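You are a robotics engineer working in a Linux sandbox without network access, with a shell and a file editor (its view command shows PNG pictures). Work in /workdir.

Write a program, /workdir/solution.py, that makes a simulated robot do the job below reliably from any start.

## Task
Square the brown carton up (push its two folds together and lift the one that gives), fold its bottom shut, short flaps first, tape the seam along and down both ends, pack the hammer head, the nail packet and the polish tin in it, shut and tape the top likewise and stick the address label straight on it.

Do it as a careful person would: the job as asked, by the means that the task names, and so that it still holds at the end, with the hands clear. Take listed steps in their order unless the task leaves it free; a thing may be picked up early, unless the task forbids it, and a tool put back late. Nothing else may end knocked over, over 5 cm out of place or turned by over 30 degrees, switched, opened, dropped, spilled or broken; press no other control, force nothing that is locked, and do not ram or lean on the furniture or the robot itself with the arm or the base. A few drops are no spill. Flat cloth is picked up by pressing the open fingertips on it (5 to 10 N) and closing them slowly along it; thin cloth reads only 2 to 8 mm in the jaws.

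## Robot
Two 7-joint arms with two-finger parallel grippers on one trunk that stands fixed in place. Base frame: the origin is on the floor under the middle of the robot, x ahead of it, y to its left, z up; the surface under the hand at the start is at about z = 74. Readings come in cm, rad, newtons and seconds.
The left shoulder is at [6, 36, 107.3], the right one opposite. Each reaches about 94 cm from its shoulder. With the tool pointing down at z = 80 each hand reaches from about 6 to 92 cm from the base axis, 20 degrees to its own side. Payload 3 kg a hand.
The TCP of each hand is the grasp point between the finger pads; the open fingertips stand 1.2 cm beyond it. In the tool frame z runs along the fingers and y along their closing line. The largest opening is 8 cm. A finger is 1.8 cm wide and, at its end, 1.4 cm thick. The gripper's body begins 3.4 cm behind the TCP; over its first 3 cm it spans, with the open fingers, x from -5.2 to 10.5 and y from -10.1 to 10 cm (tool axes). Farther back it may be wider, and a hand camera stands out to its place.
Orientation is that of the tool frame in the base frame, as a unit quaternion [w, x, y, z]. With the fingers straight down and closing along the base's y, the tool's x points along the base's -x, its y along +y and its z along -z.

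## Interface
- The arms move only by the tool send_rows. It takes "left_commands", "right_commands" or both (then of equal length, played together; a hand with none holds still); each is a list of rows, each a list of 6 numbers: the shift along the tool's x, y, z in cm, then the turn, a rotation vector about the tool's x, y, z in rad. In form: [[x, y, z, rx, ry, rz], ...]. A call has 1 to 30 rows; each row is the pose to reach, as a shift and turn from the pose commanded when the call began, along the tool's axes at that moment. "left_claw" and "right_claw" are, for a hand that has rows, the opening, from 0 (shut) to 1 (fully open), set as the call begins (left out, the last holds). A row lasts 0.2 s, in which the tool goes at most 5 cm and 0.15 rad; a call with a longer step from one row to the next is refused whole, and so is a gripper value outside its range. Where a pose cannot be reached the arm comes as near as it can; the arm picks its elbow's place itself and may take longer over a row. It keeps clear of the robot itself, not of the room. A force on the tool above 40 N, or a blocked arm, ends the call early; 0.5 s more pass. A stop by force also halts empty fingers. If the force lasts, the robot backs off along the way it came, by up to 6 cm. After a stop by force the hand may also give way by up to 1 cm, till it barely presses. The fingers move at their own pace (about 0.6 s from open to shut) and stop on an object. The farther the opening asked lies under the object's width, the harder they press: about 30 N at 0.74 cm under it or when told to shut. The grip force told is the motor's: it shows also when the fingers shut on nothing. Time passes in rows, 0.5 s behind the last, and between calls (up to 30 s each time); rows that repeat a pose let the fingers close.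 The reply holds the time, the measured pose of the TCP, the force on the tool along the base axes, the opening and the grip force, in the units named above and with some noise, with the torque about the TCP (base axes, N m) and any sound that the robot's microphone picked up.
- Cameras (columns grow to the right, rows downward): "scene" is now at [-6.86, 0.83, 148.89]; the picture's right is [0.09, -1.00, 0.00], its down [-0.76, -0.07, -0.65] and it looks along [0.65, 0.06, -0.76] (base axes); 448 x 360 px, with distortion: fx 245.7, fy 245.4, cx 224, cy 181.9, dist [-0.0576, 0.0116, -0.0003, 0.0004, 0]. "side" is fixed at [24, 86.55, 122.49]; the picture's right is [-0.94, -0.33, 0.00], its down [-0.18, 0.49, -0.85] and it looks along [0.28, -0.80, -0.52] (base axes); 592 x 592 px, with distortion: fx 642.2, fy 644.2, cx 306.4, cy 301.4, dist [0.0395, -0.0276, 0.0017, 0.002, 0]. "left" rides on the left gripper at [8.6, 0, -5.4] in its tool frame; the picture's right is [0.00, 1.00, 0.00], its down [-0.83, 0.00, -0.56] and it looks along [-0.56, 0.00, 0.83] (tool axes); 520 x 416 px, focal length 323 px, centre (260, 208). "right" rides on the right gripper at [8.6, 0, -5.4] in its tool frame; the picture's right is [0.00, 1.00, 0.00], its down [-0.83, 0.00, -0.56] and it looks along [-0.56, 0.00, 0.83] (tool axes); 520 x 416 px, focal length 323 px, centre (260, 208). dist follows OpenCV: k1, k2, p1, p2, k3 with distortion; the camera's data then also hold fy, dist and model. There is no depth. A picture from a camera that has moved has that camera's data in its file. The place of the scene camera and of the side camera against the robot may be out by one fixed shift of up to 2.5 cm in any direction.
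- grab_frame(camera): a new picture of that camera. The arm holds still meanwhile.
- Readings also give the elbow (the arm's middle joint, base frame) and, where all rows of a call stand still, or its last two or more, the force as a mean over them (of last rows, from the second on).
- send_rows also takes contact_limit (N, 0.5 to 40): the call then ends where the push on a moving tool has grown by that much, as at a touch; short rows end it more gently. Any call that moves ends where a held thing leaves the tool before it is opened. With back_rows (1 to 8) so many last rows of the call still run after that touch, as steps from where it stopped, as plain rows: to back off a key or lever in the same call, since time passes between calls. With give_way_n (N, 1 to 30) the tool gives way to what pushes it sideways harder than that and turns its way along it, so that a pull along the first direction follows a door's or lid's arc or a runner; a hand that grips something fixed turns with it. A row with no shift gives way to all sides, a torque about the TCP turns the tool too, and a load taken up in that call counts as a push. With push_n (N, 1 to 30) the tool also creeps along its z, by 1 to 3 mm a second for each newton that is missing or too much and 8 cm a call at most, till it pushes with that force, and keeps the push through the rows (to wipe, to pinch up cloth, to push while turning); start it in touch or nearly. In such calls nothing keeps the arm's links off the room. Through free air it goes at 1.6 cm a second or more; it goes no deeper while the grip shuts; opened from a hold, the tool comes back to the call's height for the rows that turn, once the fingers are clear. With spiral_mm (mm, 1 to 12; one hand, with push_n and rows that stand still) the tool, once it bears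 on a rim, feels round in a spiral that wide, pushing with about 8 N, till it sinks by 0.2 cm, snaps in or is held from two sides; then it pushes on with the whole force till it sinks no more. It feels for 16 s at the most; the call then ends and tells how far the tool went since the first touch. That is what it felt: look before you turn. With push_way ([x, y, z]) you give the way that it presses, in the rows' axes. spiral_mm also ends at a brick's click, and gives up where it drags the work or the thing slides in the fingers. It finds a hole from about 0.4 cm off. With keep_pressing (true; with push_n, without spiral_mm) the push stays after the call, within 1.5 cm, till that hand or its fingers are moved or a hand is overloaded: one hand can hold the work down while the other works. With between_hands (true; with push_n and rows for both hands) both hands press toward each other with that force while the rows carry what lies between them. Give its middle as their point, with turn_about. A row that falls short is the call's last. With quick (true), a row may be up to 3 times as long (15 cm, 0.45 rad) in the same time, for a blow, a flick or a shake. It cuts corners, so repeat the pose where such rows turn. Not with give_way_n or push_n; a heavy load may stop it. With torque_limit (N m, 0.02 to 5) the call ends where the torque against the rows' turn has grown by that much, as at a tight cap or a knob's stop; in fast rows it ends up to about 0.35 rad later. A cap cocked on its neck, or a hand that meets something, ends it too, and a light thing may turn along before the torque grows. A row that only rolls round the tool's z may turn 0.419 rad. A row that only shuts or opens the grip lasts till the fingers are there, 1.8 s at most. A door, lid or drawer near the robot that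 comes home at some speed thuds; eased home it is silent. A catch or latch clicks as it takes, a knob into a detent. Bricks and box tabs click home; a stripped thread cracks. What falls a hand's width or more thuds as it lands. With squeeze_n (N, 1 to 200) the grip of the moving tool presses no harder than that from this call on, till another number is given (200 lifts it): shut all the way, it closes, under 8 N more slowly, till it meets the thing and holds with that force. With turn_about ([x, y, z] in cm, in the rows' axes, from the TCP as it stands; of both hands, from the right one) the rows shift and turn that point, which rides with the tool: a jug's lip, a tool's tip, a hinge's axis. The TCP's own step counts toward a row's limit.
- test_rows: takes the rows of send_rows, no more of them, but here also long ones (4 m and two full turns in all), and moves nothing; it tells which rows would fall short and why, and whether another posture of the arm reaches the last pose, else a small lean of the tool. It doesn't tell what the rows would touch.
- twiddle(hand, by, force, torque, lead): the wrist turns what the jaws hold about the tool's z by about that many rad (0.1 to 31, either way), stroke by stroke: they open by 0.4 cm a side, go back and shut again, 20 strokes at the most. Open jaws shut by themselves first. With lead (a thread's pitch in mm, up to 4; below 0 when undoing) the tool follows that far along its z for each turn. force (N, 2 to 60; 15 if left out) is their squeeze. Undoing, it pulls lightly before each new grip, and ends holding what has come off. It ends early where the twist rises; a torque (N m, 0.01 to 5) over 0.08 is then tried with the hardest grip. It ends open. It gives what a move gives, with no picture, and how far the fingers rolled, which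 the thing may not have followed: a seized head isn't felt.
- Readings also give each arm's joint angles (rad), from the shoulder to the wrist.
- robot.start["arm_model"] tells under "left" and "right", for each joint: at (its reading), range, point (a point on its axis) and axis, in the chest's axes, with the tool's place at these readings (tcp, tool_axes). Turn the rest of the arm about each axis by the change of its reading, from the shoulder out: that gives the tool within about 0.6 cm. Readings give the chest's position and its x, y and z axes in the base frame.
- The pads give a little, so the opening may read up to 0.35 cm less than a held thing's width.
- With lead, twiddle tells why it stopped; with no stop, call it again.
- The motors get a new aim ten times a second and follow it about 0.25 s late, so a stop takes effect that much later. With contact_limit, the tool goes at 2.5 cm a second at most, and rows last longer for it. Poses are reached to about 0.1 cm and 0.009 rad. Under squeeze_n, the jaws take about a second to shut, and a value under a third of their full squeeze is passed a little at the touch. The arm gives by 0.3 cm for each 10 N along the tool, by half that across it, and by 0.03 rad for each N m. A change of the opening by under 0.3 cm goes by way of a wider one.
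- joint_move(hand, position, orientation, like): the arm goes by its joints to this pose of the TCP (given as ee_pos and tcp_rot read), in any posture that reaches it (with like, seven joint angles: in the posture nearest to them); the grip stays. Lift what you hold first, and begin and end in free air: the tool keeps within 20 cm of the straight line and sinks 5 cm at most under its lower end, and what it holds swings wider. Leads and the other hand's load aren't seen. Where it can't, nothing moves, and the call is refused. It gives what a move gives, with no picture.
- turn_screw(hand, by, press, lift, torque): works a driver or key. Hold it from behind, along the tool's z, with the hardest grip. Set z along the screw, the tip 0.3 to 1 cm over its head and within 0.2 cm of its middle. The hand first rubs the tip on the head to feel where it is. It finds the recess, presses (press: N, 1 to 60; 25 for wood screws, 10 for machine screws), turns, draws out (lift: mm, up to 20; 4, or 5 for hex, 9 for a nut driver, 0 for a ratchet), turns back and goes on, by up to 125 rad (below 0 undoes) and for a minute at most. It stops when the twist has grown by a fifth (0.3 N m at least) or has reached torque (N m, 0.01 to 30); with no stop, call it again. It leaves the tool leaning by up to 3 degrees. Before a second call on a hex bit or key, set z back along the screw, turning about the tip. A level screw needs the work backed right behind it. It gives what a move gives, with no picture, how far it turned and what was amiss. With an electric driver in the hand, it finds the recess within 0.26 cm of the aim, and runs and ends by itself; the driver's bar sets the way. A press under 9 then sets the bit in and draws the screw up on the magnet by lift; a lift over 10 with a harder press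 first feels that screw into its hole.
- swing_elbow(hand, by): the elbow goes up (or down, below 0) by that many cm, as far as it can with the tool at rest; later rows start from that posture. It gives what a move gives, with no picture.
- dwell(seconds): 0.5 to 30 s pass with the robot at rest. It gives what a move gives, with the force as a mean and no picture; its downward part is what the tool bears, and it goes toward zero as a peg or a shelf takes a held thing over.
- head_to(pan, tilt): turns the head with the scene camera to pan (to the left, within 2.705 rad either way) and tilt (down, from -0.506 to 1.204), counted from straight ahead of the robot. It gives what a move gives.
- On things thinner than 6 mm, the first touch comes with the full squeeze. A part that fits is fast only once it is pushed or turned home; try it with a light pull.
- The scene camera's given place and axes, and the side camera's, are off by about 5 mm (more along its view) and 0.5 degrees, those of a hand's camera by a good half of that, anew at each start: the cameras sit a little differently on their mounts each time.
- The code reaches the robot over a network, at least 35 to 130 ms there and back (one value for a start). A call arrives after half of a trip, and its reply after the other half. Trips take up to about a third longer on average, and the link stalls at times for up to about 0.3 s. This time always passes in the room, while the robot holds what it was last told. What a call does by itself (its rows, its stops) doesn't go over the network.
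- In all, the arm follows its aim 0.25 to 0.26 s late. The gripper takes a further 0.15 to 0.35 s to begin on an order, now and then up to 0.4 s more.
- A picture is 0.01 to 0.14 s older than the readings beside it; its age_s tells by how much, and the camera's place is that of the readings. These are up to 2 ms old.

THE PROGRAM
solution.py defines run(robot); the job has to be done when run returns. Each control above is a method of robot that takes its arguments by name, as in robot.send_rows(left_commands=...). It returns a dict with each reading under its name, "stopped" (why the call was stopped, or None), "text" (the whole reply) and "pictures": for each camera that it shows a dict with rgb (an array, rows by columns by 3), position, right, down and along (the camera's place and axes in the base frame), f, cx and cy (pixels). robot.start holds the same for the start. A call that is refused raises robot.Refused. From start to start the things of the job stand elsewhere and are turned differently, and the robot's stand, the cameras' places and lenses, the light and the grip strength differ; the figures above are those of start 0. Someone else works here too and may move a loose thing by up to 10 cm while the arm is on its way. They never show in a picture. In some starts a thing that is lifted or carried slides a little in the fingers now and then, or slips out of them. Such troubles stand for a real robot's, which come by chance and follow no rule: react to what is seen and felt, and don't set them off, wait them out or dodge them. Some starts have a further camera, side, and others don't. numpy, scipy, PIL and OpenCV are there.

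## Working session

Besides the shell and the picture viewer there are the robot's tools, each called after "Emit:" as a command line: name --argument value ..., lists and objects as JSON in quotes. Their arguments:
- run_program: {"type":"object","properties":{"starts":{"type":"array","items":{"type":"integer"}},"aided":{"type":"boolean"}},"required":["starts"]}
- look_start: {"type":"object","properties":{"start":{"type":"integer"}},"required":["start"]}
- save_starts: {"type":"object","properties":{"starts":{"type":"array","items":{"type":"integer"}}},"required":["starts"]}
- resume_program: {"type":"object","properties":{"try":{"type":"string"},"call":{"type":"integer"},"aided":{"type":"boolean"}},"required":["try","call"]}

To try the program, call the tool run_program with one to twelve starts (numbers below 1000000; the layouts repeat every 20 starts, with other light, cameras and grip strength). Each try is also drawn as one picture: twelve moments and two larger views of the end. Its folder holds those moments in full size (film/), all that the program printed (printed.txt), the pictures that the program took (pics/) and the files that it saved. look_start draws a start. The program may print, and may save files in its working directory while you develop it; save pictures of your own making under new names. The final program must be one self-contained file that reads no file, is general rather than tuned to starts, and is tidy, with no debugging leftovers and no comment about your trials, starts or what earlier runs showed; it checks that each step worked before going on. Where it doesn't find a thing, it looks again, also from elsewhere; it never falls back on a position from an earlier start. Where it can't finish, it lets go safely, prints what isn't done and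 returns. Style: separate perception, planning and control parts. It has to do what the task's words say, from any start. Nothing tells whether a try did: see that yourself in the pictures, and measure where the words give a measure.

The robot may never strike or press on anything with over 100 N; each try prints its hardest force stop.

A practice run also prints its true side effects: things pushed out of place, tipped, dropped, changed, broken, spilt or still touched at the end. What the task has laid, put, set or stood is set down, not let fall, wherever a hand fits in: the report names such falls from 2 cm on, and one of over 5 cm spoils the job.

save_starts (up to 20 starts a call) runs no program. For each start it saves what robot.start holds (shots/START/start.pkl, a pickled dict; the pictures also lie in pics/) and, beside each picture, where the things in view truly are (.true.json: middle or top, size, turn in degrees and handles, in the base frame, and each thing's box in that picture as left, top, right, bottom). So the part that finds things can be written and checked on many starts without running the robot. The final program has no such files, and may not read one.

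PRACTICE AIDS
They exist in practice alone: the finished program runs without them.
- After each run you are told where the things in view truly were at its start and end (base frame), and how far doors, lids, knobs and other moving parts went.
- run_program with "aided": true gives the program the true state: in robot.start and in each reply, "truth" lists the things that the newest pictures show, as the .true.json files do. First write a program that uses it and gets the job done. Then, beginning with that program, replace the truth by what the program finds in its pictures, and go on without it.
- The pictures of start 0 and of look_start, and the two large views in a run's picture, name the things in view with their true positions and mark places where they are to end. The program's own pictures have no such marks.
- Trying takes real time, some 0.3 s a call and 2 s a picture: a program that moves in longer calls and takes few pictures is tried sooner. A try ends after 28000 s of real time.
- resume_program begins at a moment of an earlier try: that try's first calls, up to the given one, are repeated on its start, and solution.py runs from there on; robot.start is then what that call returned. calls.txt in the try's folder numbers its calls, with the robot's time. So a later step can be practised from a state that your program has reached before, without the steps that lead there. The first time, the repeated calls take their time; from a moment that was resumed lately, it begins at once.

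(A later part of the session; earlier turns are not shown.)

```bash
cd /workdir; sed -n 301,530p src/d_planning.py; cat src/e_control.py
```

```text
    def __init__(self, parts):
        self.faces = [np.unique(ConvexHull(part).equations.round(4), axis=0) for part in parts]

    def distances(self, points):
        nearest = np.full(points.shape[:-1], np.inf)
        for faces in self.faces:
            nearest = np.minimum(nearest, (points @ faces[:, :3].T + faces[:, 3]).max(axis=-1))
        return nearest

    def clearance(self, points):
        return self.distances(points).min()


def ease(arm, frames, way, obstacles):
    """For each frame, how easy a way given in it is for an arm's joints and its wrist: 1 is ample, below 0 it is impossible."""
    room, wrists = arm.rehearse(frames, way)
    gap = np.minimum(obstacles.distances(wrists), wrists[..., 2] - TABLE_HEIGHT).min(axis=0) - Arm.WRIST_RADIUS
    return np.minimum(room / 0.25, gap / AMPLE_ROOM)


def inside_table(table, point):
    return cv2.pointPolygonTest(table, tuple(map(float, point[:2])), True)


class Work:
    """A part of the job, in its own frame: the hands' ways, the space that they and their loads pass, and where the carton stands."""

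    def __init__(self, moves, loads, footprint):
        self.ways = [(hand, [lookout_poses()[hand], (vec(0, 18 * SIDE[hand], 28), upright()), shifted(way[0], 10 * EZ), *way])
                     for move in moves for hand, way in move.items()]
        points = np.vstack([hand_points(pose, 5) for move in moves for way in move.values() for pose in filled_in(way, 3.0, 0.2)] + loads)
        self.space = thinned(points[(points[:, 2] < 9.5) | (points[:, 0] > 10 + 0.5 * points[:, 2])])
        self.low_space = self.space[self.space[:, 2] < 7]
        self.footprint = footprint

    def room(self, frame, obstacles, table):
        support = min(inside_table(table, corner) for corner in frame.to_base(self.footprint))
        return min(obstacles.clearance(frame.to_base(self.space)), support + 1)

    def best_frame(self, arms, obstacles, table, yaws, cost):
        """Where the work has most room both on the table and in the joints, and that room (1 is ample); cost(frame) tells good places apart."""
        frames = [Frame(vec(x, y, TABLE_HEIGHT), yaw) for x in range(36, 66, 3) for y in range(-6, 22, 3) for yaw in yaws]
        for refined in (False, True):
            room = np.minimum([self.room(frame, obstacles, table) / AMPLE_ROOM for frame in frames], 1)
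            frames, room = zip(*[pair for pair in zip(frames, room) if pair[1] > room.max() - 1])
            reach = np.minimum(np.min([ease(arms[hand], frames, way, obstacles) for hand, way in self.ways], axis=0), 1.5)
            k = np.argmax(np.minimum(room, reach) + 0.2 * (room + reach) - [cost(frame) for frame in frames])
            if refined:
                return frames[k], min(room[k], reach[k])
            frames = [Frame(frames[k].origin + (x, y, 0), frames[k].yaw + turn) for x, y, turn in box(range(-2, 3), range(-2, 3), (-2.5, 0, 2.5))]


def squaring_work():
    """From the flat carton to its short bottom flaps."""
    lying, standing = Frame(LYING_PLACE + FLANK * EZ), Frame(STANDING_PLACE + BOTTOM_UP.middle * EZ)
    moves = [together(fold_grip(1.1), *[opening_poses(*key) for key in OPENING]),
             together(held_at(lying, standing_grip(0, 2)), held_at(standing, standing_grip(1, 1.5))),
             together(*[held_at(Frame(STANDING_PLACE, -90), short_flap_poses(BOTTOM_UP, *key)) for key in ((-15, 5.5), (90, 3.3), (165, 3.2))])]
    tube = box((-TUBE_HALF, TUBE_HALF + STANDING_PLACE[0]), (-END - 3, END - 3), (0, 10))
    return Work(moves, [cloud(FLAT.parts), cloud([tube, tube * (0.8, 1, 0.5) + (0, -5, 2)])], box((-7, 11.5), (-17, 17), (0,)))


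def seam_work():
    """From the long bottom flaps to the label."""
    moves, loads = [], []
    gun = (cloud(GUN.bulk) - GUN_GRIP[0]) @ GUN_GRIP[1]
    for stance in (BOTTOM_UP, UPRIGHT):
        folding = together(*[long_flap_poses(stance, *key) for key in ((-45, 6), (93, 4))])
        taping = [Seat().pose(*key) for key in taping_keys(stance)]
        folding['left'] += [long_flap_poses(stance, -10, 8)['left'], straddling_pose(stance, -10, 8), *steadying_way(stance)]
        moves += [folding, {'right': taping}]
        loads += [position + gun @ axes.T for position, axes in taping]
    moves += [together(*[held_at(Frame(height * EZ), overturning_grip(*key)) for height, *key in (
                  (BOTTOM_UP.middle, 0, 1.5), (17.5, 0, 0), (17.5, 0.2, 0), (17, 0.5, 0), (16, 0.8, 0), (15, 1, 0), (UPRIGHT.middle, 1, 1))]),
              together(*[splaying_poses(*key) for key in ((10, 6), (-50, 4.2), (-110, 4.2), (-155, 4.2))]),
              together(*[raising_poses(*key) for key in ((SPREAD[0], 8), (SPREAD[0], 6.4), (-50, 6), (10, 5.5))]),
              together(*[short_flap_poses(UPRIGHT, *key) for key in ((-15, 5.5), (30, 4.5), (90, 3.3), (140, 3.2))]),
              {'left': [label_laying_pose(5.9, 8), label_laying_pose(7.8, 3.5)]}]
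    loads += [cloud([box((-END, END), (-FLANK - 3, FLANK + 3), (0, 3)), box((-END, END), (-FLANK - FLAP, FLANK + FLAP), (5, 9))])]
    return Work(moves, loads, box((-END, END), (-FLANK, FLANK), (0,)))


def plan_slide(start, goal, fixed, loose, table):
    """Frames that take the flat carton to a goal: straight, or by way of a place with room to turn it."""
    outline = cloud([box((-TUBE_HALF, TUBE_HALF), (y,), (1,)) for y in (-FLAT_HALF, FLAT_HALF)]
                    + [box((x,), (-FLAT_HALF, FLAT_HALF), (1,)) for x in (-TUBE_HALF, TUBE_HALF)])
    hindrances = ((10, Obstacles(fixed)), (1, Obstacles(loose)))

    def frames(stops):
        return [first.toward(second, share) for first, second in zip(stops, stops[1:])
                for share in np.linspace(0, 1, 2 + int(first.gap(second) + abs(second.yaw - first.yaw) / 3))[1:]]

    def cost(way):
        return sum(0.05 + max(0, 6 - inside_table(table, frame.origin)) ** 2
                   + sum(weight * max(0, 2 - obstacles.clearance(frame.to_base(outline))) ** 2 for weight, obstacles in hindrances) for frame in way)

    turning_places = [goal.origin + (x, y, 0) for x in range(-6, 9, 2) for y in range(-8, 9, 2)]
    way = min([frames([start, goal])] + [frames([start, Frame(place, start.yaw), Frame(place, goal.yaw), goal]) for place in turning_places], key=cost)
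    return way, np.vstack([frame.to_base(cloud(FLAT.parts, 2.0)) for frame in way])


def sliding_poses(turn, height):
    """Both hands on the flat carton, placed so that they keep side by side while it turns."""
    line = BASE.moved(turn=turn / 2)
    return {hand: line.pose(tip_at((0, side * 9, height), upright(-side * 90))) for hand, side in SIDE.items()}


def grasp_width(thing):
    return thing.size[1] if thing in ITEMS else GUN_HANDLE


def grasp_opening(thing):
    return min(grasp_width(thing) + 2.4, FULL_OPENING)


def overlooking(thing, pose, height):
    """The pose from which a hand sees a thing before it goes down to a pose."""
    return pose[0] + height * EZ, pose[1] if thing in ITEMS else upright(tilt_and_yaw(pose[1])[1])


def plan_grasps(thing, places, obstacles, arms, spare=0.0):
    """For each place of a thing, the hand and its pose (base frame) for lifting it there with room to spare (cm), or None."""
    turns, pose = range(0, 360, 30 if thing is TIN else 180), (vec(0, 0, thing.size[2] - 0.4), upright())
    if thing not in ITEMS:
        turns, pose, arms = (0,), GUN_GRIP if thing is GUN else FLIPPED_GRIP, {'right': arms['right']}
    frames, points = [place.moved(turn=turn) for place in places for turn in turns], hand_points(pose, grasp_opening(thing))
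    room = np.array([obstacles.clearance(frame.to_base(points)) for frame in frames])
    options = [[] for _ in places]
    for hand, arm in arms.items():
        reach = ease(arm, frames, [shifted(pose, 16 * EZ), pose], obstacles)
        for k in np.flatnonzero((room > 0.5 + spare) & (reach > 0.35 + 0.3 * spare)):
            merit = min(room[k], 1.5) + 0.5 * min(reach[k], 2) + 0.01 * SIDE[hand] * frames[k].origin[1]
            options[k // len(turns)].append((merit, hand, frames[k].pose(pose)))
    return [max(found, key=lambda option: option[0])[1:] if found else None for found in options]


def fingertips_down(axes):
    """The pose in which the lowest part of the nearly shut fingertips is at the origin."""
    corners = box((-TIP_HALF, TIP_HALF), (-FINGER - DRAG_OPENING / 2, FINGER + DRAG_OPENING / 2), (TIP_REACH,)) @ axes.T
    return -corners[corners[:, 2] < corners[:, 2].min() + 0.01].mean(axis=0), axes


class Dragging:
    """Finds ways of moving a thing with the fingertips at a point of its frame, each as the hand, its pose (base frame) and the shift."""

    def __init__(self, thing, place, obstacles, arms, point):
        self.thing, self.place, self.obstacles, self.arms = thing, place, obstacles, arms
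        frames = [place.moved(point, turn) for turn in range(0, 360, 30)]
        itself, holds = Obstacles(place.place(thing.bulk)), []
        for hand, tilt in itertools.product(arms, DRAG_TILTS):
            pose = fingertips_down(rot(tilt, 1.0) @ upright())
            for frame, easy in zip(frames, ease(arms[hand], frames, [shifted(pose, 14 * EZ), pose], obstacles)):
                if easy > 0.35 and itself.clearance(hand_points(frame.pose(pose), DRAG_OPENING)) > -0.3:
                    awkward = np.linalg.norm(tilt) / 30 - min(easy, 2) + (thing is GUN) * 2 * cos(frame.yaw - place.yaw)
                    holds.append((awkward, hand, frame.pose(pose)))
        self.holds = [hold[1:] for hold in sorted(holds, key=lambda hold: hold[0])]

    def to_where(self, table, good):
        """The shortest way to a place that good(places) accepts, or None."""
        body = self.place.to_base(cloud(self.thing.bulk))
        needed = min(self.obstacles.clearance(body), 1.0) - 0.05
        shifts = [distance * vec(cos(heading), sin(heading), 0) for distance in range(3, 27, 2) for heading in range(0, 360, 15)]
        shifts = [shift for shift in shifts if inside_table(table, self.place.origin + shift) > 5 and self._room(body, shift) > needed]
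        return self.by(itertools.compress(shifts, shifts and good([Frame(self.place.origin + shift, self.place.yaw) for shift in shifts])))

    def by(self, shifts):
        """The way for the first of some shifts that a hand can make, or None."""
        for shift, (hand, pose) in itertools.product(shifts, self.holds):
            if (self._room(hand_points(pose, DRAG_OPENING), shift) > 0.7
                    and ease(self.arms[hand], [BASE], [pose, shifted(pose, shift)], self.obstacles)[0] > 0.35):
                return hand, pose, shift
        return None

    def _room(self, points, shift):
        return min(self.obstacles.clearance(points + share * shift) for share in np.linspace(0, 1, 2 + int(np.linalg.norm(shift) / 2)))


def plan_freeing(posture, place, obstacles, table, arms):
    """A drag that takes a dropped gun out into the open, or None if it lies there already or cannot get there."""
    def room(frame):
        return min(obstacles.clearance(frame.to_base(body)), inside_table(table, frame.origin) - 5)

    body, dragging = cloud(posture.bulk, 2.5), Dragging(posture, place, obstacles, arms, posture.size[2] * EZ)
    plans = (dragging.to_where(table, lambda places: [room(frame) > wanted for frame in places]) for wanted in (8, 5, 2) if room(place) < wanted - 1.5)
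    return next(filter(None, plans), None)


def plan_toppling(posture, place, obstacles, table, arms):
    """A rising push against the tape that tips the gun off its edge: onto its plate if there is room, or else to the other side. Or None."""
    def push(side):
        lying = place.to_base(cloud(posture.bulk) @ rot(EX, 90 * side) + vec(0, 2.5 * side, 3))
        if inside_table(table, place.to_base(11 * side * EY)) < 0 or obstacles.clearance(lying) < 1:
            return None
        return Dragging(posture, place, obstacles, arms, vec(0, -5.5 * side, posture.size[2] - 3)).by([place.axes @ (0, 8.5 * side, 3.6)])

    to_plate = np.sign(posture.others[0][:, 1].mean())
    return push(to_plate) or push(-to_plate)


def plan_turning(posture, place, obstacles, table, arms):
    """A push against the handle's end that turns a gun which lies flat, or None."""
    def push(side):
        turned = place.moved(turn=-40 * side)
        if inside_table(table, turned.origin) < 4 or obstacles.clearance(turned.to_base(cloud(posture.bulk))) < 0:
            return None
        return Dragging(posture, place, obstacles, arms, end + vec(2.5, -4 * side, 1)).by([place.axes @ (3, 13 * side, 0)])

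    end = vec(posture.parts[0][:, 0].min(), posture.parts[0][:, 1].mean(), 0)
    return push(-1) or push(1)


def laying_way():
    """In the frame where the gun is to lie: the hand that it hangs from sets its nose on the table and lays it down on its plate."""
    return [(vec(14.7 - 4 * cos(pitch), GUN_GRIP[0][1], 0) + rot(EY, pitch) @ vec(-23.5, 0, 3.1) + 4.5 * sin(pitch) * EZ,
             lean(EX, np.interp(pitch, (0, 50), (20, 50)), True)) for pitch in range(80, -1, -8)]


def plan_laying(near, obstacles, table, arms):
    """A frame near another, where the right hand can lay the hanging gun down and take it up again, or None."""
    way, body = laying_way(), cloud(GUN.bulk, 2.5)
    space = thinned(np.vstack([1.2 * body, *[hand_points(pose, 4) for pose in way[::5]]]))
    frames = [near.moved((x, y, 0), turn) for x, y, turn in box(range(-16, 17, 4), range(-16, 17, 4), range(-180, 180, 30))]
    frames = [frame for frame in frames if inside_table(table, frame.origin) > 9 and inside_table(table, frame.to_base(ROLLER)) > 6
              and obstacles.clearance(frame.to_base(space)) > 1.5]
    if frames:
        graspable = np.array([grasp is not None for grasp in plan_grasps(GUN, frames, obstacles, arms, 0.9)])
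        frames = list(itertools.compress(frames, graspable & (ease(arms['right'], frames, [shifted(way[0], 18 * EZ), *way], obstacles) > 0.8)))
    return min(frames, key=lambda frame: frame.gap(near) + 0.1 * abs(frame.yaw - near.yaw), default=None)


# ======================================================================================================
# Control
# ======================================================================================================

class Trouble(Exception):
    """A step did not go as planned."""


class Short(Trouble):
    """An arm could not reach a pose."""


class Hands:
    """Moves the two hands along lists of poses and keeps track of what they were last told."""

    ROWS_PER_CALL = 30
    STIFFNESS = 33.0        # N for each cm that a hand gives
    TWIST = 0.03            # rad that it gives for each N m

    def __init__(self, robot):
        self.robot = robot
        self.reading = robot.start
        self.aim = {hand: self.pose(hand) for hand in SIDE}

    def pose(self, hand):
        w, x, y, z = self.reading[hand + '_tcp_rot']
        return vec(*self.reading[hand + '_ee_pos']), Rotation.from_quat([x, y, z, w]).as_matrix()

    def force(self, hand):
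        return vec(*self.reading[hand + '_ft_force'])

    def torque(self, hand):
        return vec(*self.reading[hand + '_ft_torque'])

    def load(self, *hands):
        return max(np.linalg.norm(self.force(hand)) for hand in hands)

    def width(self, hand):
        return self.reading[hand + '_grip_width']

    def heard(self, sound):
        return any(sound in line for line in self.reading['text'].splitlines() if line.startswith('heard'))

    def view(self, hand):
        return View.of(hand, self.robot.grab_frame(camera=hand)['pictures'][hand])

    def wait(self, seconds):
        self._order('dwell', seconds=seconds)

    def unloaded_pose(self, hand):
        """The measured pose less what the hand gives under its load."""
        position, axes = self.pose(hand)
        if self.load(hand) < 2.5:
            return position, axes
        twist = Rotation.from_rotvec(-self.TWIST * self.torque(hand)).as_matrix()
        return position - self.force(hand) / self.STIFFNESS, twist @ axes

    def move(self, frame=BASE, step=4.5, swing=0.14, hold=1, opening=None, limits=None, **ways):
        """Move hands together through their poses (left=[...], right=[...]), given in a frame.

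        step (cm) and swing (rad) bound a row, hold rows end the move, opening (cm) is set as it begins and limits go
        to send_rows. Returns whether a contact limit ended the move; any other stop raises Trouble.
        """
        limits, corrected = limits or {}, False
        ways = {hand: [frame.pose(pose) for pose in way] for hand, way in ways.items()}
        claws = {} if opening is None else {hand + '_claw': float(np.clip(opening / FULL_OPENING, 0, 1)) for hand in ways}
        while True:
            paths = self._paths(ways, step, swing, hold)
            part = {hand: path[:self.ROWS_PER_CALL] for hand, path in paths.items()}
            self._order('send_rows', **{hand + '_commands': self._rows(hand, poses) for hand, poses in part.items()}, **claws, **limits)
            stopped = self.reading['stopped']
            strayed = [hand for hand, poses in part.items() if not self._arrive(hand, poses[-1], limits.get('push_way'))]
            if stopped and 'contact_limit' in limits and 'as much as was asked' in self.reading['text']:
                return True
            if stopped:
                raise Trouble(f'a move was stopped ({stopped})')
            if strayed and (limits or corrected):
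                raise Short('an arm fell short')
            if not strayed and len(paths[next(iter(paths))]) <= self.ROWS_PER_CALL:
                return False
            ways, corrected = {hand: path[self.ROWS_PER_CALL:] or path[-1:] for hand, path in paths.items()}, bool(strayed)

    def go(self, hand, *poses, **options):
        return self.move(**options, **{hand: poses})

    def shift(self, hand, *offsets, frame=BASE, **options):
        """Move one hand by offsets from its aim, along a frame's axes."""
        return self.go(hand, *[shifted(self.aim[hand], frame.axes @ offset) for offset in offsets], **options)

    def travel(self, height, frame=BASE, opening=None, hold=1, **goals):
        """Bring hands to their goals by way of a height (base frame). Arms that get stuck up there go on by their joints."""
        ways = {hand: travel_way(hand, self.aim[hand], frame.pose(goal), height) for hand, goal in goals.items()}
        try:
            self.move(opening=opening, hold=hold, **ways)
        except Short:
            if min(self.aim[hand][0][2] for hand in ways) < height - 4:
                raise
            for hand, way in ways.items():
                self.go_by_joints(hand, way[-2])
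            self.move(hold=hold, **{hand: way[-2:] for hand, way in ways.items()})

    def grip(self, hand, opening, rows=5):
        self.go(hand, opening=opening, hold=rows)

    def touch(self, hand, pose, force, frame=BASE, step=0.4):
        """Move toward a pose until the hand meets something; returns whether it did."""
        return self.go(hand, pose, frame=frame, step=step, limits={'contact_limit': force})

    def bear_down(self, hand, force):
        """Lower a hand onto something hard until it presses with about a force; returns whether it met anything."""
        met = self.touch(hand, shifted(self.aim[hand], -3 * EZ), 2.5, step=0.25)
        for _ in range(2 * met):
            self.shift(hand, (self.force(hand)[2] - force) / self.STIFFNESS * EZ, step=0.1, hold=3)
        return met

    def push(self, force, way=-EZ, frame=BASE, keep=False, hold=5, step=0.6, swing=0.05, **ways):
        """Go through poses, or stand, while pressing with a force; way is along the frame's axes."""
        limits = {'push_n': force, 'push_way': (self.aim[next(iter(ways))][1].T @ frame.axes @ way).tolist()}
        self.move(frame, step, swing, hold, limits={**limits, 'keep_pressing': True} if keep else limits, **ways)

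    def go_by_joints(self, hand, pose):
        """Take an arm through free air to a pose in an easy posture, if it can get there."""
        x, y, z, w = Rotation.from_matrix(pose[1]).as_quat().tolist()
        with contextlib.suppress(Trouble):
            self._order('joint_move', hand=hand, position=pose[0].tolist(), orientation=[w, x, y, z], like=Arm.EASY.tolist())
        self.aim[hand] = self.pose(hand)

    def unwind(self, hand):
        """Bring an arm that stands in free air back to an easy posture if it has wound itself up."""
        if np.abs(vec(*self.reading[hand + '_joint angles'])[[2, 4]]).max() > 0.5:
            self.go_by_joints(hand, self.aim[hand])

    def raise_elbow(self, hand):
        self._order('swing_elbow', hand=hand, by=30)

    def _order(self, control, **arguments):
        try:
            self.reading = getattr(self.robot, control)(**arguments)
        except self.robot.Refused as refusal:
            raise Trouble(f'a move was refused ({refusal})') from refusal

    def _paths(self, ways, step, swing, hold):
        paths = {hand: [] for hand in ways}
        last = {hand: self.aim[hand] for hand in ways}
        for k in range(max(len(way) for way in ways.values())):
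            goal = {hand: way[k] if k < len(way) else last[hand] for hand, way in ways.items()}
            count = max(steps_needed(last[hand], goal[hand], step, swing) for hand in ways)
            for hand in ways:
                paths[hand] += [between(last[hand], goal[hand], share) for share in np.linspace(0, 1, count + 1)[1:]]
            last = goal
        return {hand: path + [last[hand]] * hold for hand, path in paths.items()}

    def _rows(self, hand, poses):
        position, axes = self.aim[hand]
        return [(axes.T @ (p - position)).tolist() + rotation_between(axes, r).tolist() for p, r in poses]

    def _arrive(self, hand, goal, push_way):
        """Bring the aim up to date after a call, so that it does not drift; returns whether the hand came to its goal."""
        position, axes = self.unloaded_pose(hand)
        if push_way is not None:
            way = self.aim[hand][1] @ push_way
            goal = shifted(goal, way * (way @ (position - goal[0])))
        load = self.load(hand)
        arrived = (np.linalg.norm(position - goal[0]) < 0.9 + 0.03 * load
                   and np.linalg.norm(rotation_between(axes, goal[1])) < 0.06 + 0.003 * load)
        trust = 1.0 if self.reading['stopped'] or not arrived else 0.4 * (load < 2.5)
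        self.aim[hand] = between(goal, (position, axes), trust)
        return arrived
```

```bash
cd /workdir; sed -n 1,380p src/f_job.py
```

```text
# ======================================================================================================
# The job
# ======================================================================================================

TRIES_PER_STEP = 6


def check(condition, complaint):
    if not condition:
        raise Trouble(complaint)


class Job:
    """The steps of the job, each of which looks first, acts and then checks its result."""

    def __init__(self, robot):
        self.hands = Hands(robot)
        self.first_views = [View.of(hand, picture) for hand, picture in robot.start['pictures'].items() if hand in SIDE]
        self.arms = {hand: Arm(robot.start['arm_model'][hand], vec(*robot.start['chest position'])) for hand in SIDE}
        self.cameras = self.table = self.site = self.carton = None
        self.expected = None    # the state that the carton is being brought into
        self.pinning = False    # whether the left hand is holding the flaps down
        self.places = {}        # the frame of each thing that lies on the table
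        self.held = None        # the hand that carries something, that thing and the pose for putting it back
        self.seat = Seat()
        self.cut = False        # whether the tape for the present seam has been laid and cut
        self.rests = {}         # where each thing lay that was taken up and is not back yet

    def steps(self):
        return [('find the things', self.survey),
                ('square the carton up', self.square_up),
                ('stand the carton on its top', self.stand_up),
                ('fold the short bottom flaps', self.fold_short_flaps),
                ('turn the seam into reach', self.spin),
                ('shut and tape the bottom', self.shut_and_tape),
                ('turn the carton upright', self.overturn),
                ('spread the long top flaps', self.splay),
                *[(f'pack the {item.name}', lambda item=item: self.pack(item)) for item in ITEMS],
                ('fold the short top flaps', self.fold_short_flaps),
                ('shut and tape the top', self.shut_and_tape),
                ('stick the label on', self.label)]

    # ---- looking

    @property
    def height(self):
        """The height at which the hands pass over the carton and the small things."""
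        tops = [np.vstack(carton.bulk)[:, 2].max() for carton in (self.carton, self.expected) if carton]
        return max([TABLE_HEIGHT + FEEDER_TOP] + tops) + HEADROOM

    @property
    def free_arms(self):
        return {hand: arm for hand, arm in self.arms.items() if hand == 'right' or not self.pinning}

    def view(self, hand):
        return self.cameras.develop(self.hands.view(hand))

    def parts(self, *leaving_out):
        """The parts of all that is on the table or will be put back on it, but for some things."""
        names = {thing.name for thing in leaving_out}
        parts = [part for thing, place in (*self.places.items(), *self.rests.items()) if thing.name not in names for part in place.place(thing.bulk)]
        return parts + (self.carton.bulk if self.carton and FLAT not in leaving_out else [])

    def obstacles(self, *leaving_out, also=()):
        return Obstacles([*self.parts(*leaving_out), *PEDESTALS, *also])

    def point_cameras(self, frame, poses):
        """Bring the hands that are free as near to their poses as they can get, each on its own side; returns those hands."""
        poses = {hand: pose for hand, pose in poses.items() if hand in self.free_arms}
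        for hand, pose in poses.items():
            if SIDE[hand] * (self.hands.aim[hand][0] - frame.origin)[1] < -12:
                self.hands.travel(self.height, frame, **{hand: pose})
        with contextlib.suppress(Short):
            self.hands.travel(self.height, frame, FULL_OPENING, hold=3, **poses)
        return list(poses)

    def photograph(self, viewpoints):
        middle = Frame(vec(0, 6, TABLE_HEIGHT))
        return [self.hands.view(hand) for numbers in viewpoints for hand in self.point_cameras(middle, survey_poses(*numbers))]

    def find(self, thing, views, reach=None):
        """Look for a thing in some views, within a reach of its last place or anywhere, and note where it is."""
        allowed = on_table(self.table) & (within(self.places[thing], reach) if reach else True)
        arguments = (views, TABLE_HEIGHT, self.parts(thing), allowed)
        found = (find_feeder(*arguments) if thing is FEEDER else find_flat(*arguments, self.places.get(FLAT)) if thing is FLAT
                 else find_thing(thing, *arguments))
        if found:
            self.places[thing] = found
        return found

    def find_again(self, thing, views):
        """Look for a thing near its last place, and then all over the table."""
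        found = self.find(thing, views, 14)
        for viewpoints in (SURVEY, SECOND_SURVEY):
            if not found:
                views = views + [self.cameras.develop(view) for view in self.photograph(viewpoints)]
                found = self.find(thing, views)
        check(found, f'the {thing.name} is not to be seen')
        return found

    def look_out(self):
        """Views from opposite corners of the site, by the hands that are free."""
        hands = self.point_cameras(lookout_frame(self.site), lookout_poses())
        for hand in hands:
            self.hands.unwind(hand)
        return [self.view(hand) for hand in hands]

    def look_at_carton(self, *alternatives):
        """Find the carton as it should be now, as it was, or in one of some other states; returns the views."""
        guesses, views = [guess for guess in (self.expected, self.carton, *alternatives) if guess], self.look_out()
        known = hand_parts(self.hands.pose('left'), self.hands.width('left')) if self.pinning else ()
        found = find_carton(views, guesses, known)
        if not found:
            views += [self.cameras.develop(view) for view in self.photograph(SURVEY)]
            found = find_carton(views, guesses, known)
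        check(found, 'the carton does not look as it should')
        self.carton, self.expected = found, None
        return views

    def sees_inside(self, item):
        """Look down into the carton for an item."""
        pose = self.carton.frame.pose(viewpoint((-3, 0, 33), 0, 20))
        self.make_way('left', pose)
        self.hands.travel(self.height, opening=FULL_OPENING, hold=3, left=pose)
        return coloured_area([self.view('left')], item.colour, self.carton.frame.moved(3.5 * EZ), LENGTH / 2 - 1, WIDTH / 2 - 1) > 9

    def survey(self):
        views, wanted = list(self.first_views), (LEAFLET, FEEDER, GUN, FLAT, TIN, PACKET, HAMMER)
        for viewpoints in (SURVEY, SECOND_SURVEY):
            views += self.photograph(viewpoints)
            self.cameras, self.places = Cameras(views, TABLE_HEIGHT), {}
            developed = [self.cameras.develop(view) for view in views]
            self.table = find_table(developed, TABLE_HEIGHT)
            missing = [thing.name for thing in wanted if not self.find(thing, developed)]
            if not missing:
                break
        check(not missing, 'not found: ' + ', '.join(missing))

    def choose_site(self, work, yaws, movable):
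        """Choose the best frame for some work: clear of what must stay put and, if that can be, of movable things and near
        the carton. Returns its room (1 is ample)."""
        near = self.carton.frame if self.carton else self.places[FLAT]
        loose = [Obstacles(self.places[thing].place(thing.bulk)) for thing in movable]

        def cost(frame):
            return 0.005 * frame.gap(near) + 0.1 * sum(thing.clearance(frame.to_base(work.low_space)) < 1.3 for thing in loose)

        self.site, room = work.best_frame(self.arms, Obstacles(self.parts(FLAT, *movable)), self.table, yaws, cost)
        return room

    # ---- handling loose things

    def make_way(self, hand, goal):
        """Park the other hand if it stands near the way to a goal."""
        other, = set(SIDE) - {hand}
        if not self.pinning and SIDE[hand] * (goal[0] - self.hands.aim[other][0])[1] < 33:
            aside = np.clip(SIDE[other] * goal[0][1] + 34, 54, 68)
            self.hands.travel(self.height, **{other: (vec(44, aside * SIDE[other], TABLE_HEIGHT + 35), upright())})

    def approach(self, thing, plan, height):
        """Bring a hand over a thing until it has seen it stay in place. plan() gives the hand, its pose and maybe more."""
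        for _ in range(4):
            planned = plan()
            check(planned, f'no hand gets at the {thing.name}')
            hand, pose, *more = planned
            before = self.places[thing]
            self.make_way(hand, pose)
            over = overlooking(thing, pose, height)
            self.hands.travel(self.height, opening=FULL_OPENING, hold=3, **{hand: over})
            if thing in FALLEN:     # it has just been seen from all round, and one view says little about it
                return planned
            now = self.find_again(thing, [self.view(hand)]).nearest_turn(before, min(thing.period, 180) if thing in ITEMS else 360)
            if before.gap(now) < 1.2 and abs(now.yaw - before.yaw) < 10 and np.allclose(self.hands.aim[hand][0], over[0], atol=1):
                return hand, now.pose(before.local_pose(pose)), *more
        raise Trouble(f'the {thing.name} does not stay in one place')

    def grasp(self, thing):
        return plan_grasps(thing, [self.places[thing]], self.obstacles(thing), self.free_arms)[0]

    def pick_up(self, thing, height):
        """Grasp a thing on the table, after dragging it to where a hand gets at it if need be; returns that hand."""
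        def plan():
            if not self.grasp(thing):
                self.clear_away([item for item in ITEMS if item in self.places] if thing in ITEMS else [thing], self.site.origin[None], self.carton.bulk)
            return self.grasp(thing)

        hand, pose = self.approach(thing, plan, height)
        self.hands.go(hand, shifted(pose, 4.5 * EZ), opening=grasp_opening(thing))
        check(not self.hands.touch(hand, pose, 6, step=0.6), f'the fingers met something beside the {thing.name}')
        self.hands.grip(hand, 0)
        check(min(grasp_width(thing), thing.size[2]) - 0.6 < self.hands.width(hand) < grasp_width(thing) + 0.6, f'the {thing.name} is not in the fingers')
        self.held = hand, thing, self.rests.setdefault(thing, self.places[thing]).pose(self.places[thing].local_pose(pose))
        return hand

    def set_down(self, hand, pose):
        """Lower what a hand holds until it, or the hand, is borne, and let go."""
        self.hands.touch(hand, shifted(pose, -1.5 * EZ), 3)
        self.hands.grip(hand, self.hands.width(hand) + 1.0, 4)
        self.held = None
        self.hands.shift(hand, 14 * EZ)

    def put_back(self):
        hand, thing, pose = self.held
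        self.hands.go(hand, shifted(pose, 18 * EZ), shifted(pose, 2.5 * EZ), hold=3)
        self.set_down(hand, pose)
        self.places[thing] = self.rests[thing]

    def drag(self, thing, plan):
        """Drag a thing under the fingertips; plan() gives the hand, its pose and the shift. Returns a view from above after it."""
        hands, above = self.hands, 13 if thing in ITEMS else 15
        hand, pose, shift = self.approach(thing, plan, above)
        if thing is GUN:
            self.rests.setdefault(GUN, self.places[GUN])
        self.make_way(hand, shifted(pose, shift))
        hands.go(hand, shifted(pose, 1.5 * EZ), opening=DRAG_OPENING, hold=3)
        check(hands.bear_down(hand, 10), f'the fingers do not meet the {thing.name}')
        with contextlib.suppress(Trouble):     # the look that follows tells how far the thing came
            hands.shift(hand, shift, step=1.0, hold=2)
        self.places[thing] = Frame(self.places[thing].origin + (hands.aim[hand][0] - pose[0]) * (1, 1, 0), self.places[thing].yaw)
        hands.go(hand, shifted(hands.aim[hand], 3 * EZ), overlooking(thing, hands.aim[hand], above))
        hands.grip(hand, FULL_OPENING)
        return self.view(hand)

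    def clear_away(self, things, space, bulk):
        """Drag things out of a space (points), to where a hand can lift them beside some bulk. Returns whether any needed it."""
        def good(thing, places, spare, *ignored):
            grasps = plan_grasps(thing, places, self.obstacles(FLAT, thing, *ignored, also=bulk), self.free_arms, spare)
            return [grasp and Obstacles(place.place(thing.bulk)).clearance(space) > 1 + 1.5 * spare for place, grasp in zip(places, grasps)]

        def plan(thing, *ignored):
            dragging = Dragging(thing, self.places[thing], self.obstacles(thing, *ignored), self.free_arms, thing.size[2] * EZ)
            plans = (dragging.to_where(self.table, lambda places: good(thing, places, spare, *ignored)) for spare in (0.9, 0.3))
            return next(filter(None, plans), None)

        for drags in range(9):
            misplaced = [thing for thing in things if not good(thing, [self.places[thing]], 0)[0]]
            if not misplaced:
                return drags > 0
            thing = max(misplaced, key=lambda thing: self.places[thing].gap(self.site))
            if not plan(thing):
                others = [item for item in ITEMS if item in things and item is not thing]
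                past_others = plan(thing, *others)
                check(past_others, f'there is no free place for the {thing.name}')
                body = self.places[thing].to_base(1.5 * cloud(thing.bulk))
                self.clear_away(others, np.vstack([space, *[body + share * past_others[2] for share in np.linspace(0, 1, 9)]]), bulk)
            self.find_again(thing, [self.drag(thing, lambda: plan(thing))])
        raise Trouble('the things stay in the way')

    # ---- squaring up

    def lay_out(self):
        """Slide the flat carton to a site with room for opening it, after clearing the way there."""
        work, yaws = squaring_work(), (-15, -10, -5, 0)
        if self.choose_site(work, yaws, ITEMS) < 0.45:
            self.choose_site(work, yaws, (*ITEMS, GUN))
        for _ in range(5):
            flat = self.places[FLAT]
            turn = wrap(self.site.yaw - flat.yaw)
            in_place = flat.gap(self.site) < 0.9 and abs(turn) < 3
            goal = flat if in_place else Frame(self.site.origin, flat.yaw + np.clip(turn, -100, 100))
            way, swept = plan_slide(flat, goal, self.parts(FLAT, *ITEMS), self.parts(FLAT, LEAFLET, FEEDER, GUN), self.table)
            self.clear_away((*ITEMS, GUN), np.vstack([swept, self.site.to_base(work.low_space)]), [])
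            if self.find_again(FLAT, self.look_out()).gap(flat) > 1.2:
                continue
            if in_place:
                return
            self.slide(self.places[FLAT], way)
            self.find_again(FLAT, self.look_out())
        raise Trouble('the flat carton did not follow the fingers')

    def slide(self, flat, way):
        hands = self.hands
        hands.travel(self.height, flat, 2.5, **sliding_poses(way[-1].yaw - flat.yaw, 2.2))
        hands.push(8, left=[], right=[])
        for first in range(0, len(way), 20):
            grip, part = {hand: flat.local_pose(hands.aim[hand]) for hand in SIDE}, way[first:first + 20]
            hands.push(8, step=2.0, swing=0.1, hold=2, **together(*[held_at(frame, grip) for frame in part]))
            flat = self.places[FLAT] = part[-1]

    def break_open(self, flat):
        """Push the flat carton's folds together and lift the right one, which gives."""
        hands = self.hands
        hands.travel(self.height, flat, 4.8, **fold_grip(1.1, 0.8))
        hands.move(flat, step=0.4, **together(fold_grip(1.1), fold_grip(0.5)))
        hands.move(flat, step=0.15, hold=3, **together(fold_grip(-0.3)))
        check(2 < hands.load('left', 'right') < 24, 'the folds are not between the fingers')
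        slack = (10 - hands.load('left', 'right')) * FOLD_GIVE
        hands.move(flat, step=0.15, **together(fold_grip(-0.3 - slack)))
        hands.shift('right', 1.2 * EZ, step=0.3)
        hands.move(flat, step=0.1, hold=5, **together(opening_poses(*OPENING[0, :-1], 1.22 + slack)))
        hands.move(flat, step=0.15, **together(opening_poses(*OPENING[0])))
        self.expected = Carton(flat, (30,))
        hands.move(flat, hold=3, **opening_way(OPENING[:4]))
        check(1.5 < hands.load('left', 'right') < 15, 'the fold did not give')

    def square_up(self):
        """Open the carton and bend its walls past square, since they spring back."""
        hands = self.hands
        if self.carton:
            middle = self.site.to_local(self.carton.frame.origin)[1]
            flat, keys = self.carton.frame.moved(-middle * EY), reopening_keys(self.carton.bends[0], middle)
            hands.travel(self.height, flat, 4.8, **opening_poses(*keys[0, :-1], -1.5))
            hands.move(flat, step=0.3, **together(opening_poses(*keys[0])))
        else:
            self.lay_out()
            flat, keys = self.places[FLAT], OPENING[3:]
            self.break_open(flat)
            del self.places[FLAT]
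        self.expected = Carton(flat.moved(LYING_PLACE), (84,))
        hands.move(flat, hold=3, **opening_way(keys))
        hands.wait(25)
        hands.move(flat, hold=3, **opening_way(EASING))
        hands.move(step=0.6, **{hand: [shifted(hands.aim[hand], flat.axes @ by)] for hand, by in (('left', (0, 5, 3)), ('right', (0, -6, 0)))})
        self.look_at_carton()
        check(72 < self.carton.bends[0] < 105, 'the carton is not square')

    def turn_over(self, grip, middle, result, end, heights, opening):
        """Squeeze the carton at the height of its middle, turn it as grip says at some heights, and set it down in an end frame."""
        hands, squeeze = self.hands, -0.5
        start, end = self.carton.frame.moved(middle * EZ), end.moved(result.stance.middle * EZ)
        hands.travel(self.height, start, opening, **grip(0, 1.8))
        hands.move(start, step=0.3, hold=3, **together(grip(0, squeeze)))
        check(6 < hands.load('left', 'right') < 25, 'the carton is not between the hands')
        self.expected, frames = result, [start.toward(end, share) for share in np.linspace(0, 1, len(heights))]
        hands.move(step=1.5, swing=0.1, hold=2, **together(*[
            held_at(Frame(vec(*frame.origin[:2], TABLE_HEIGHT + height), frame.yaw), grip(share, squeeze))
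            for frame, share, height in zip(frames, np.linspace(0, 1, len(heights)), heights)]))
        hands.move(end.moved(EZ), step=1.5, **together(grip(1, squeeze)))
        hands.move(end, step=0.4, hold=2, **together(grip(1, squeeze)))
        hands.move(end, step=0.6, **together(grip(1, 1.0), held_at(Frame(5 * EZ), grip(1, 2.5))))
        self.look_at_carton()

    def stand_up(self):
        if self.carton.stance is None:
            shares, end = np.linspace(0, 1, 10), self.site.moved(STANDING_PLACE)
            self.turn_over(standing_grip, FLANK, Carton(end.moved(turn=-90), OPEN, BOTTOM_UP), end,
                           FLANK + 1 + 4.3 * shares + 3 * sin(180 * shares), 4.4)
        check(self.carton.stance is BOTTOM_UP, 'the carton does not stand')

    def overturn(self):
        self.look_at_carton()
        if self.carton.stance is BOTTOM_UP:
            self.turn_over(overturning_grip, BOTTOM_UP.middle, Carton(self.site, OPEN, UPRIGHT), self.site.moved(0.1 * EZ),
                           17.5 - 2.5 * np.linspace(0, 1, 21) ** 3, FULL_OPENING)
        check(self.carton.stance is UPRIGHT, 'the carton is not upright')

    # ---- folding

    def sweep(self, poses, *keys, **options):
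        """Move through poses(angle, reach) for some (angle, reach) keys."""
        return self.hands.move(self.carton.frame, step=1.0, hold=2, **options, **together(*[poses(*key) for key in keys]))

    def fold_short_flaps(self):
        """Bend the short flaps far past level and hold them, so that they stay level when let go."""
        def poses(angle, reach):
            return short_flap_poses(self.carton.stance, angle, reach)

        self.expected = replace(self.carton, bends=self.carton.bends[:2] + (88,))
        self.hands.travel(self.height, self.carton.frame, FULL_OPENING, **poses(-15, 5.5))
        self.sweep(poses, (0, 5), (30, 4.5), (60, 4), (90, 3.3), (110, 3.2), (128, 3.2))
        for angle in range(136, 169, 8):
            self.sweep(poses, (angle, 3.2))
            if self.hands.load('left', 'right') > 12:
                break
        self.hands.wait(15)
        self.sweep(poses, (110, 3), (70, 3), (30, 5))
        self.hands.move(**{hand: [shifted(self.hands.aim[hand], by) for by in ((0, 0, 5), (0, 10 * side, 8))] for hand, side in SIDE.items()})
        self.look_at_carton()
        check(self.carton.bends[2] > 65, 'the short flaps did not stay folded')

    def spin(self):
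        """Turn the carton on the table by one of its long flaps."""
        work = seam_work()
        self.choose_site(work, (-5, 0, 5, 10, 15), ITEMS)
        hands, start, end = self.hands, self.carton.frame, self.site.moved(*FOLDING_DRIFT)
        swept = [start.toward(end, share).to_base(cloud([box((-END, END), (-FLANK, FLANK), (1,))])) for share in np.linspace(0, 1, 9)]
        if self.clear_away(ITEMS, np.vstack([*swept, end.to_base(work.low_space)]), Carton(end, SPREAD, UPRIGHT).bulk):
            self.look_at_carton()
```

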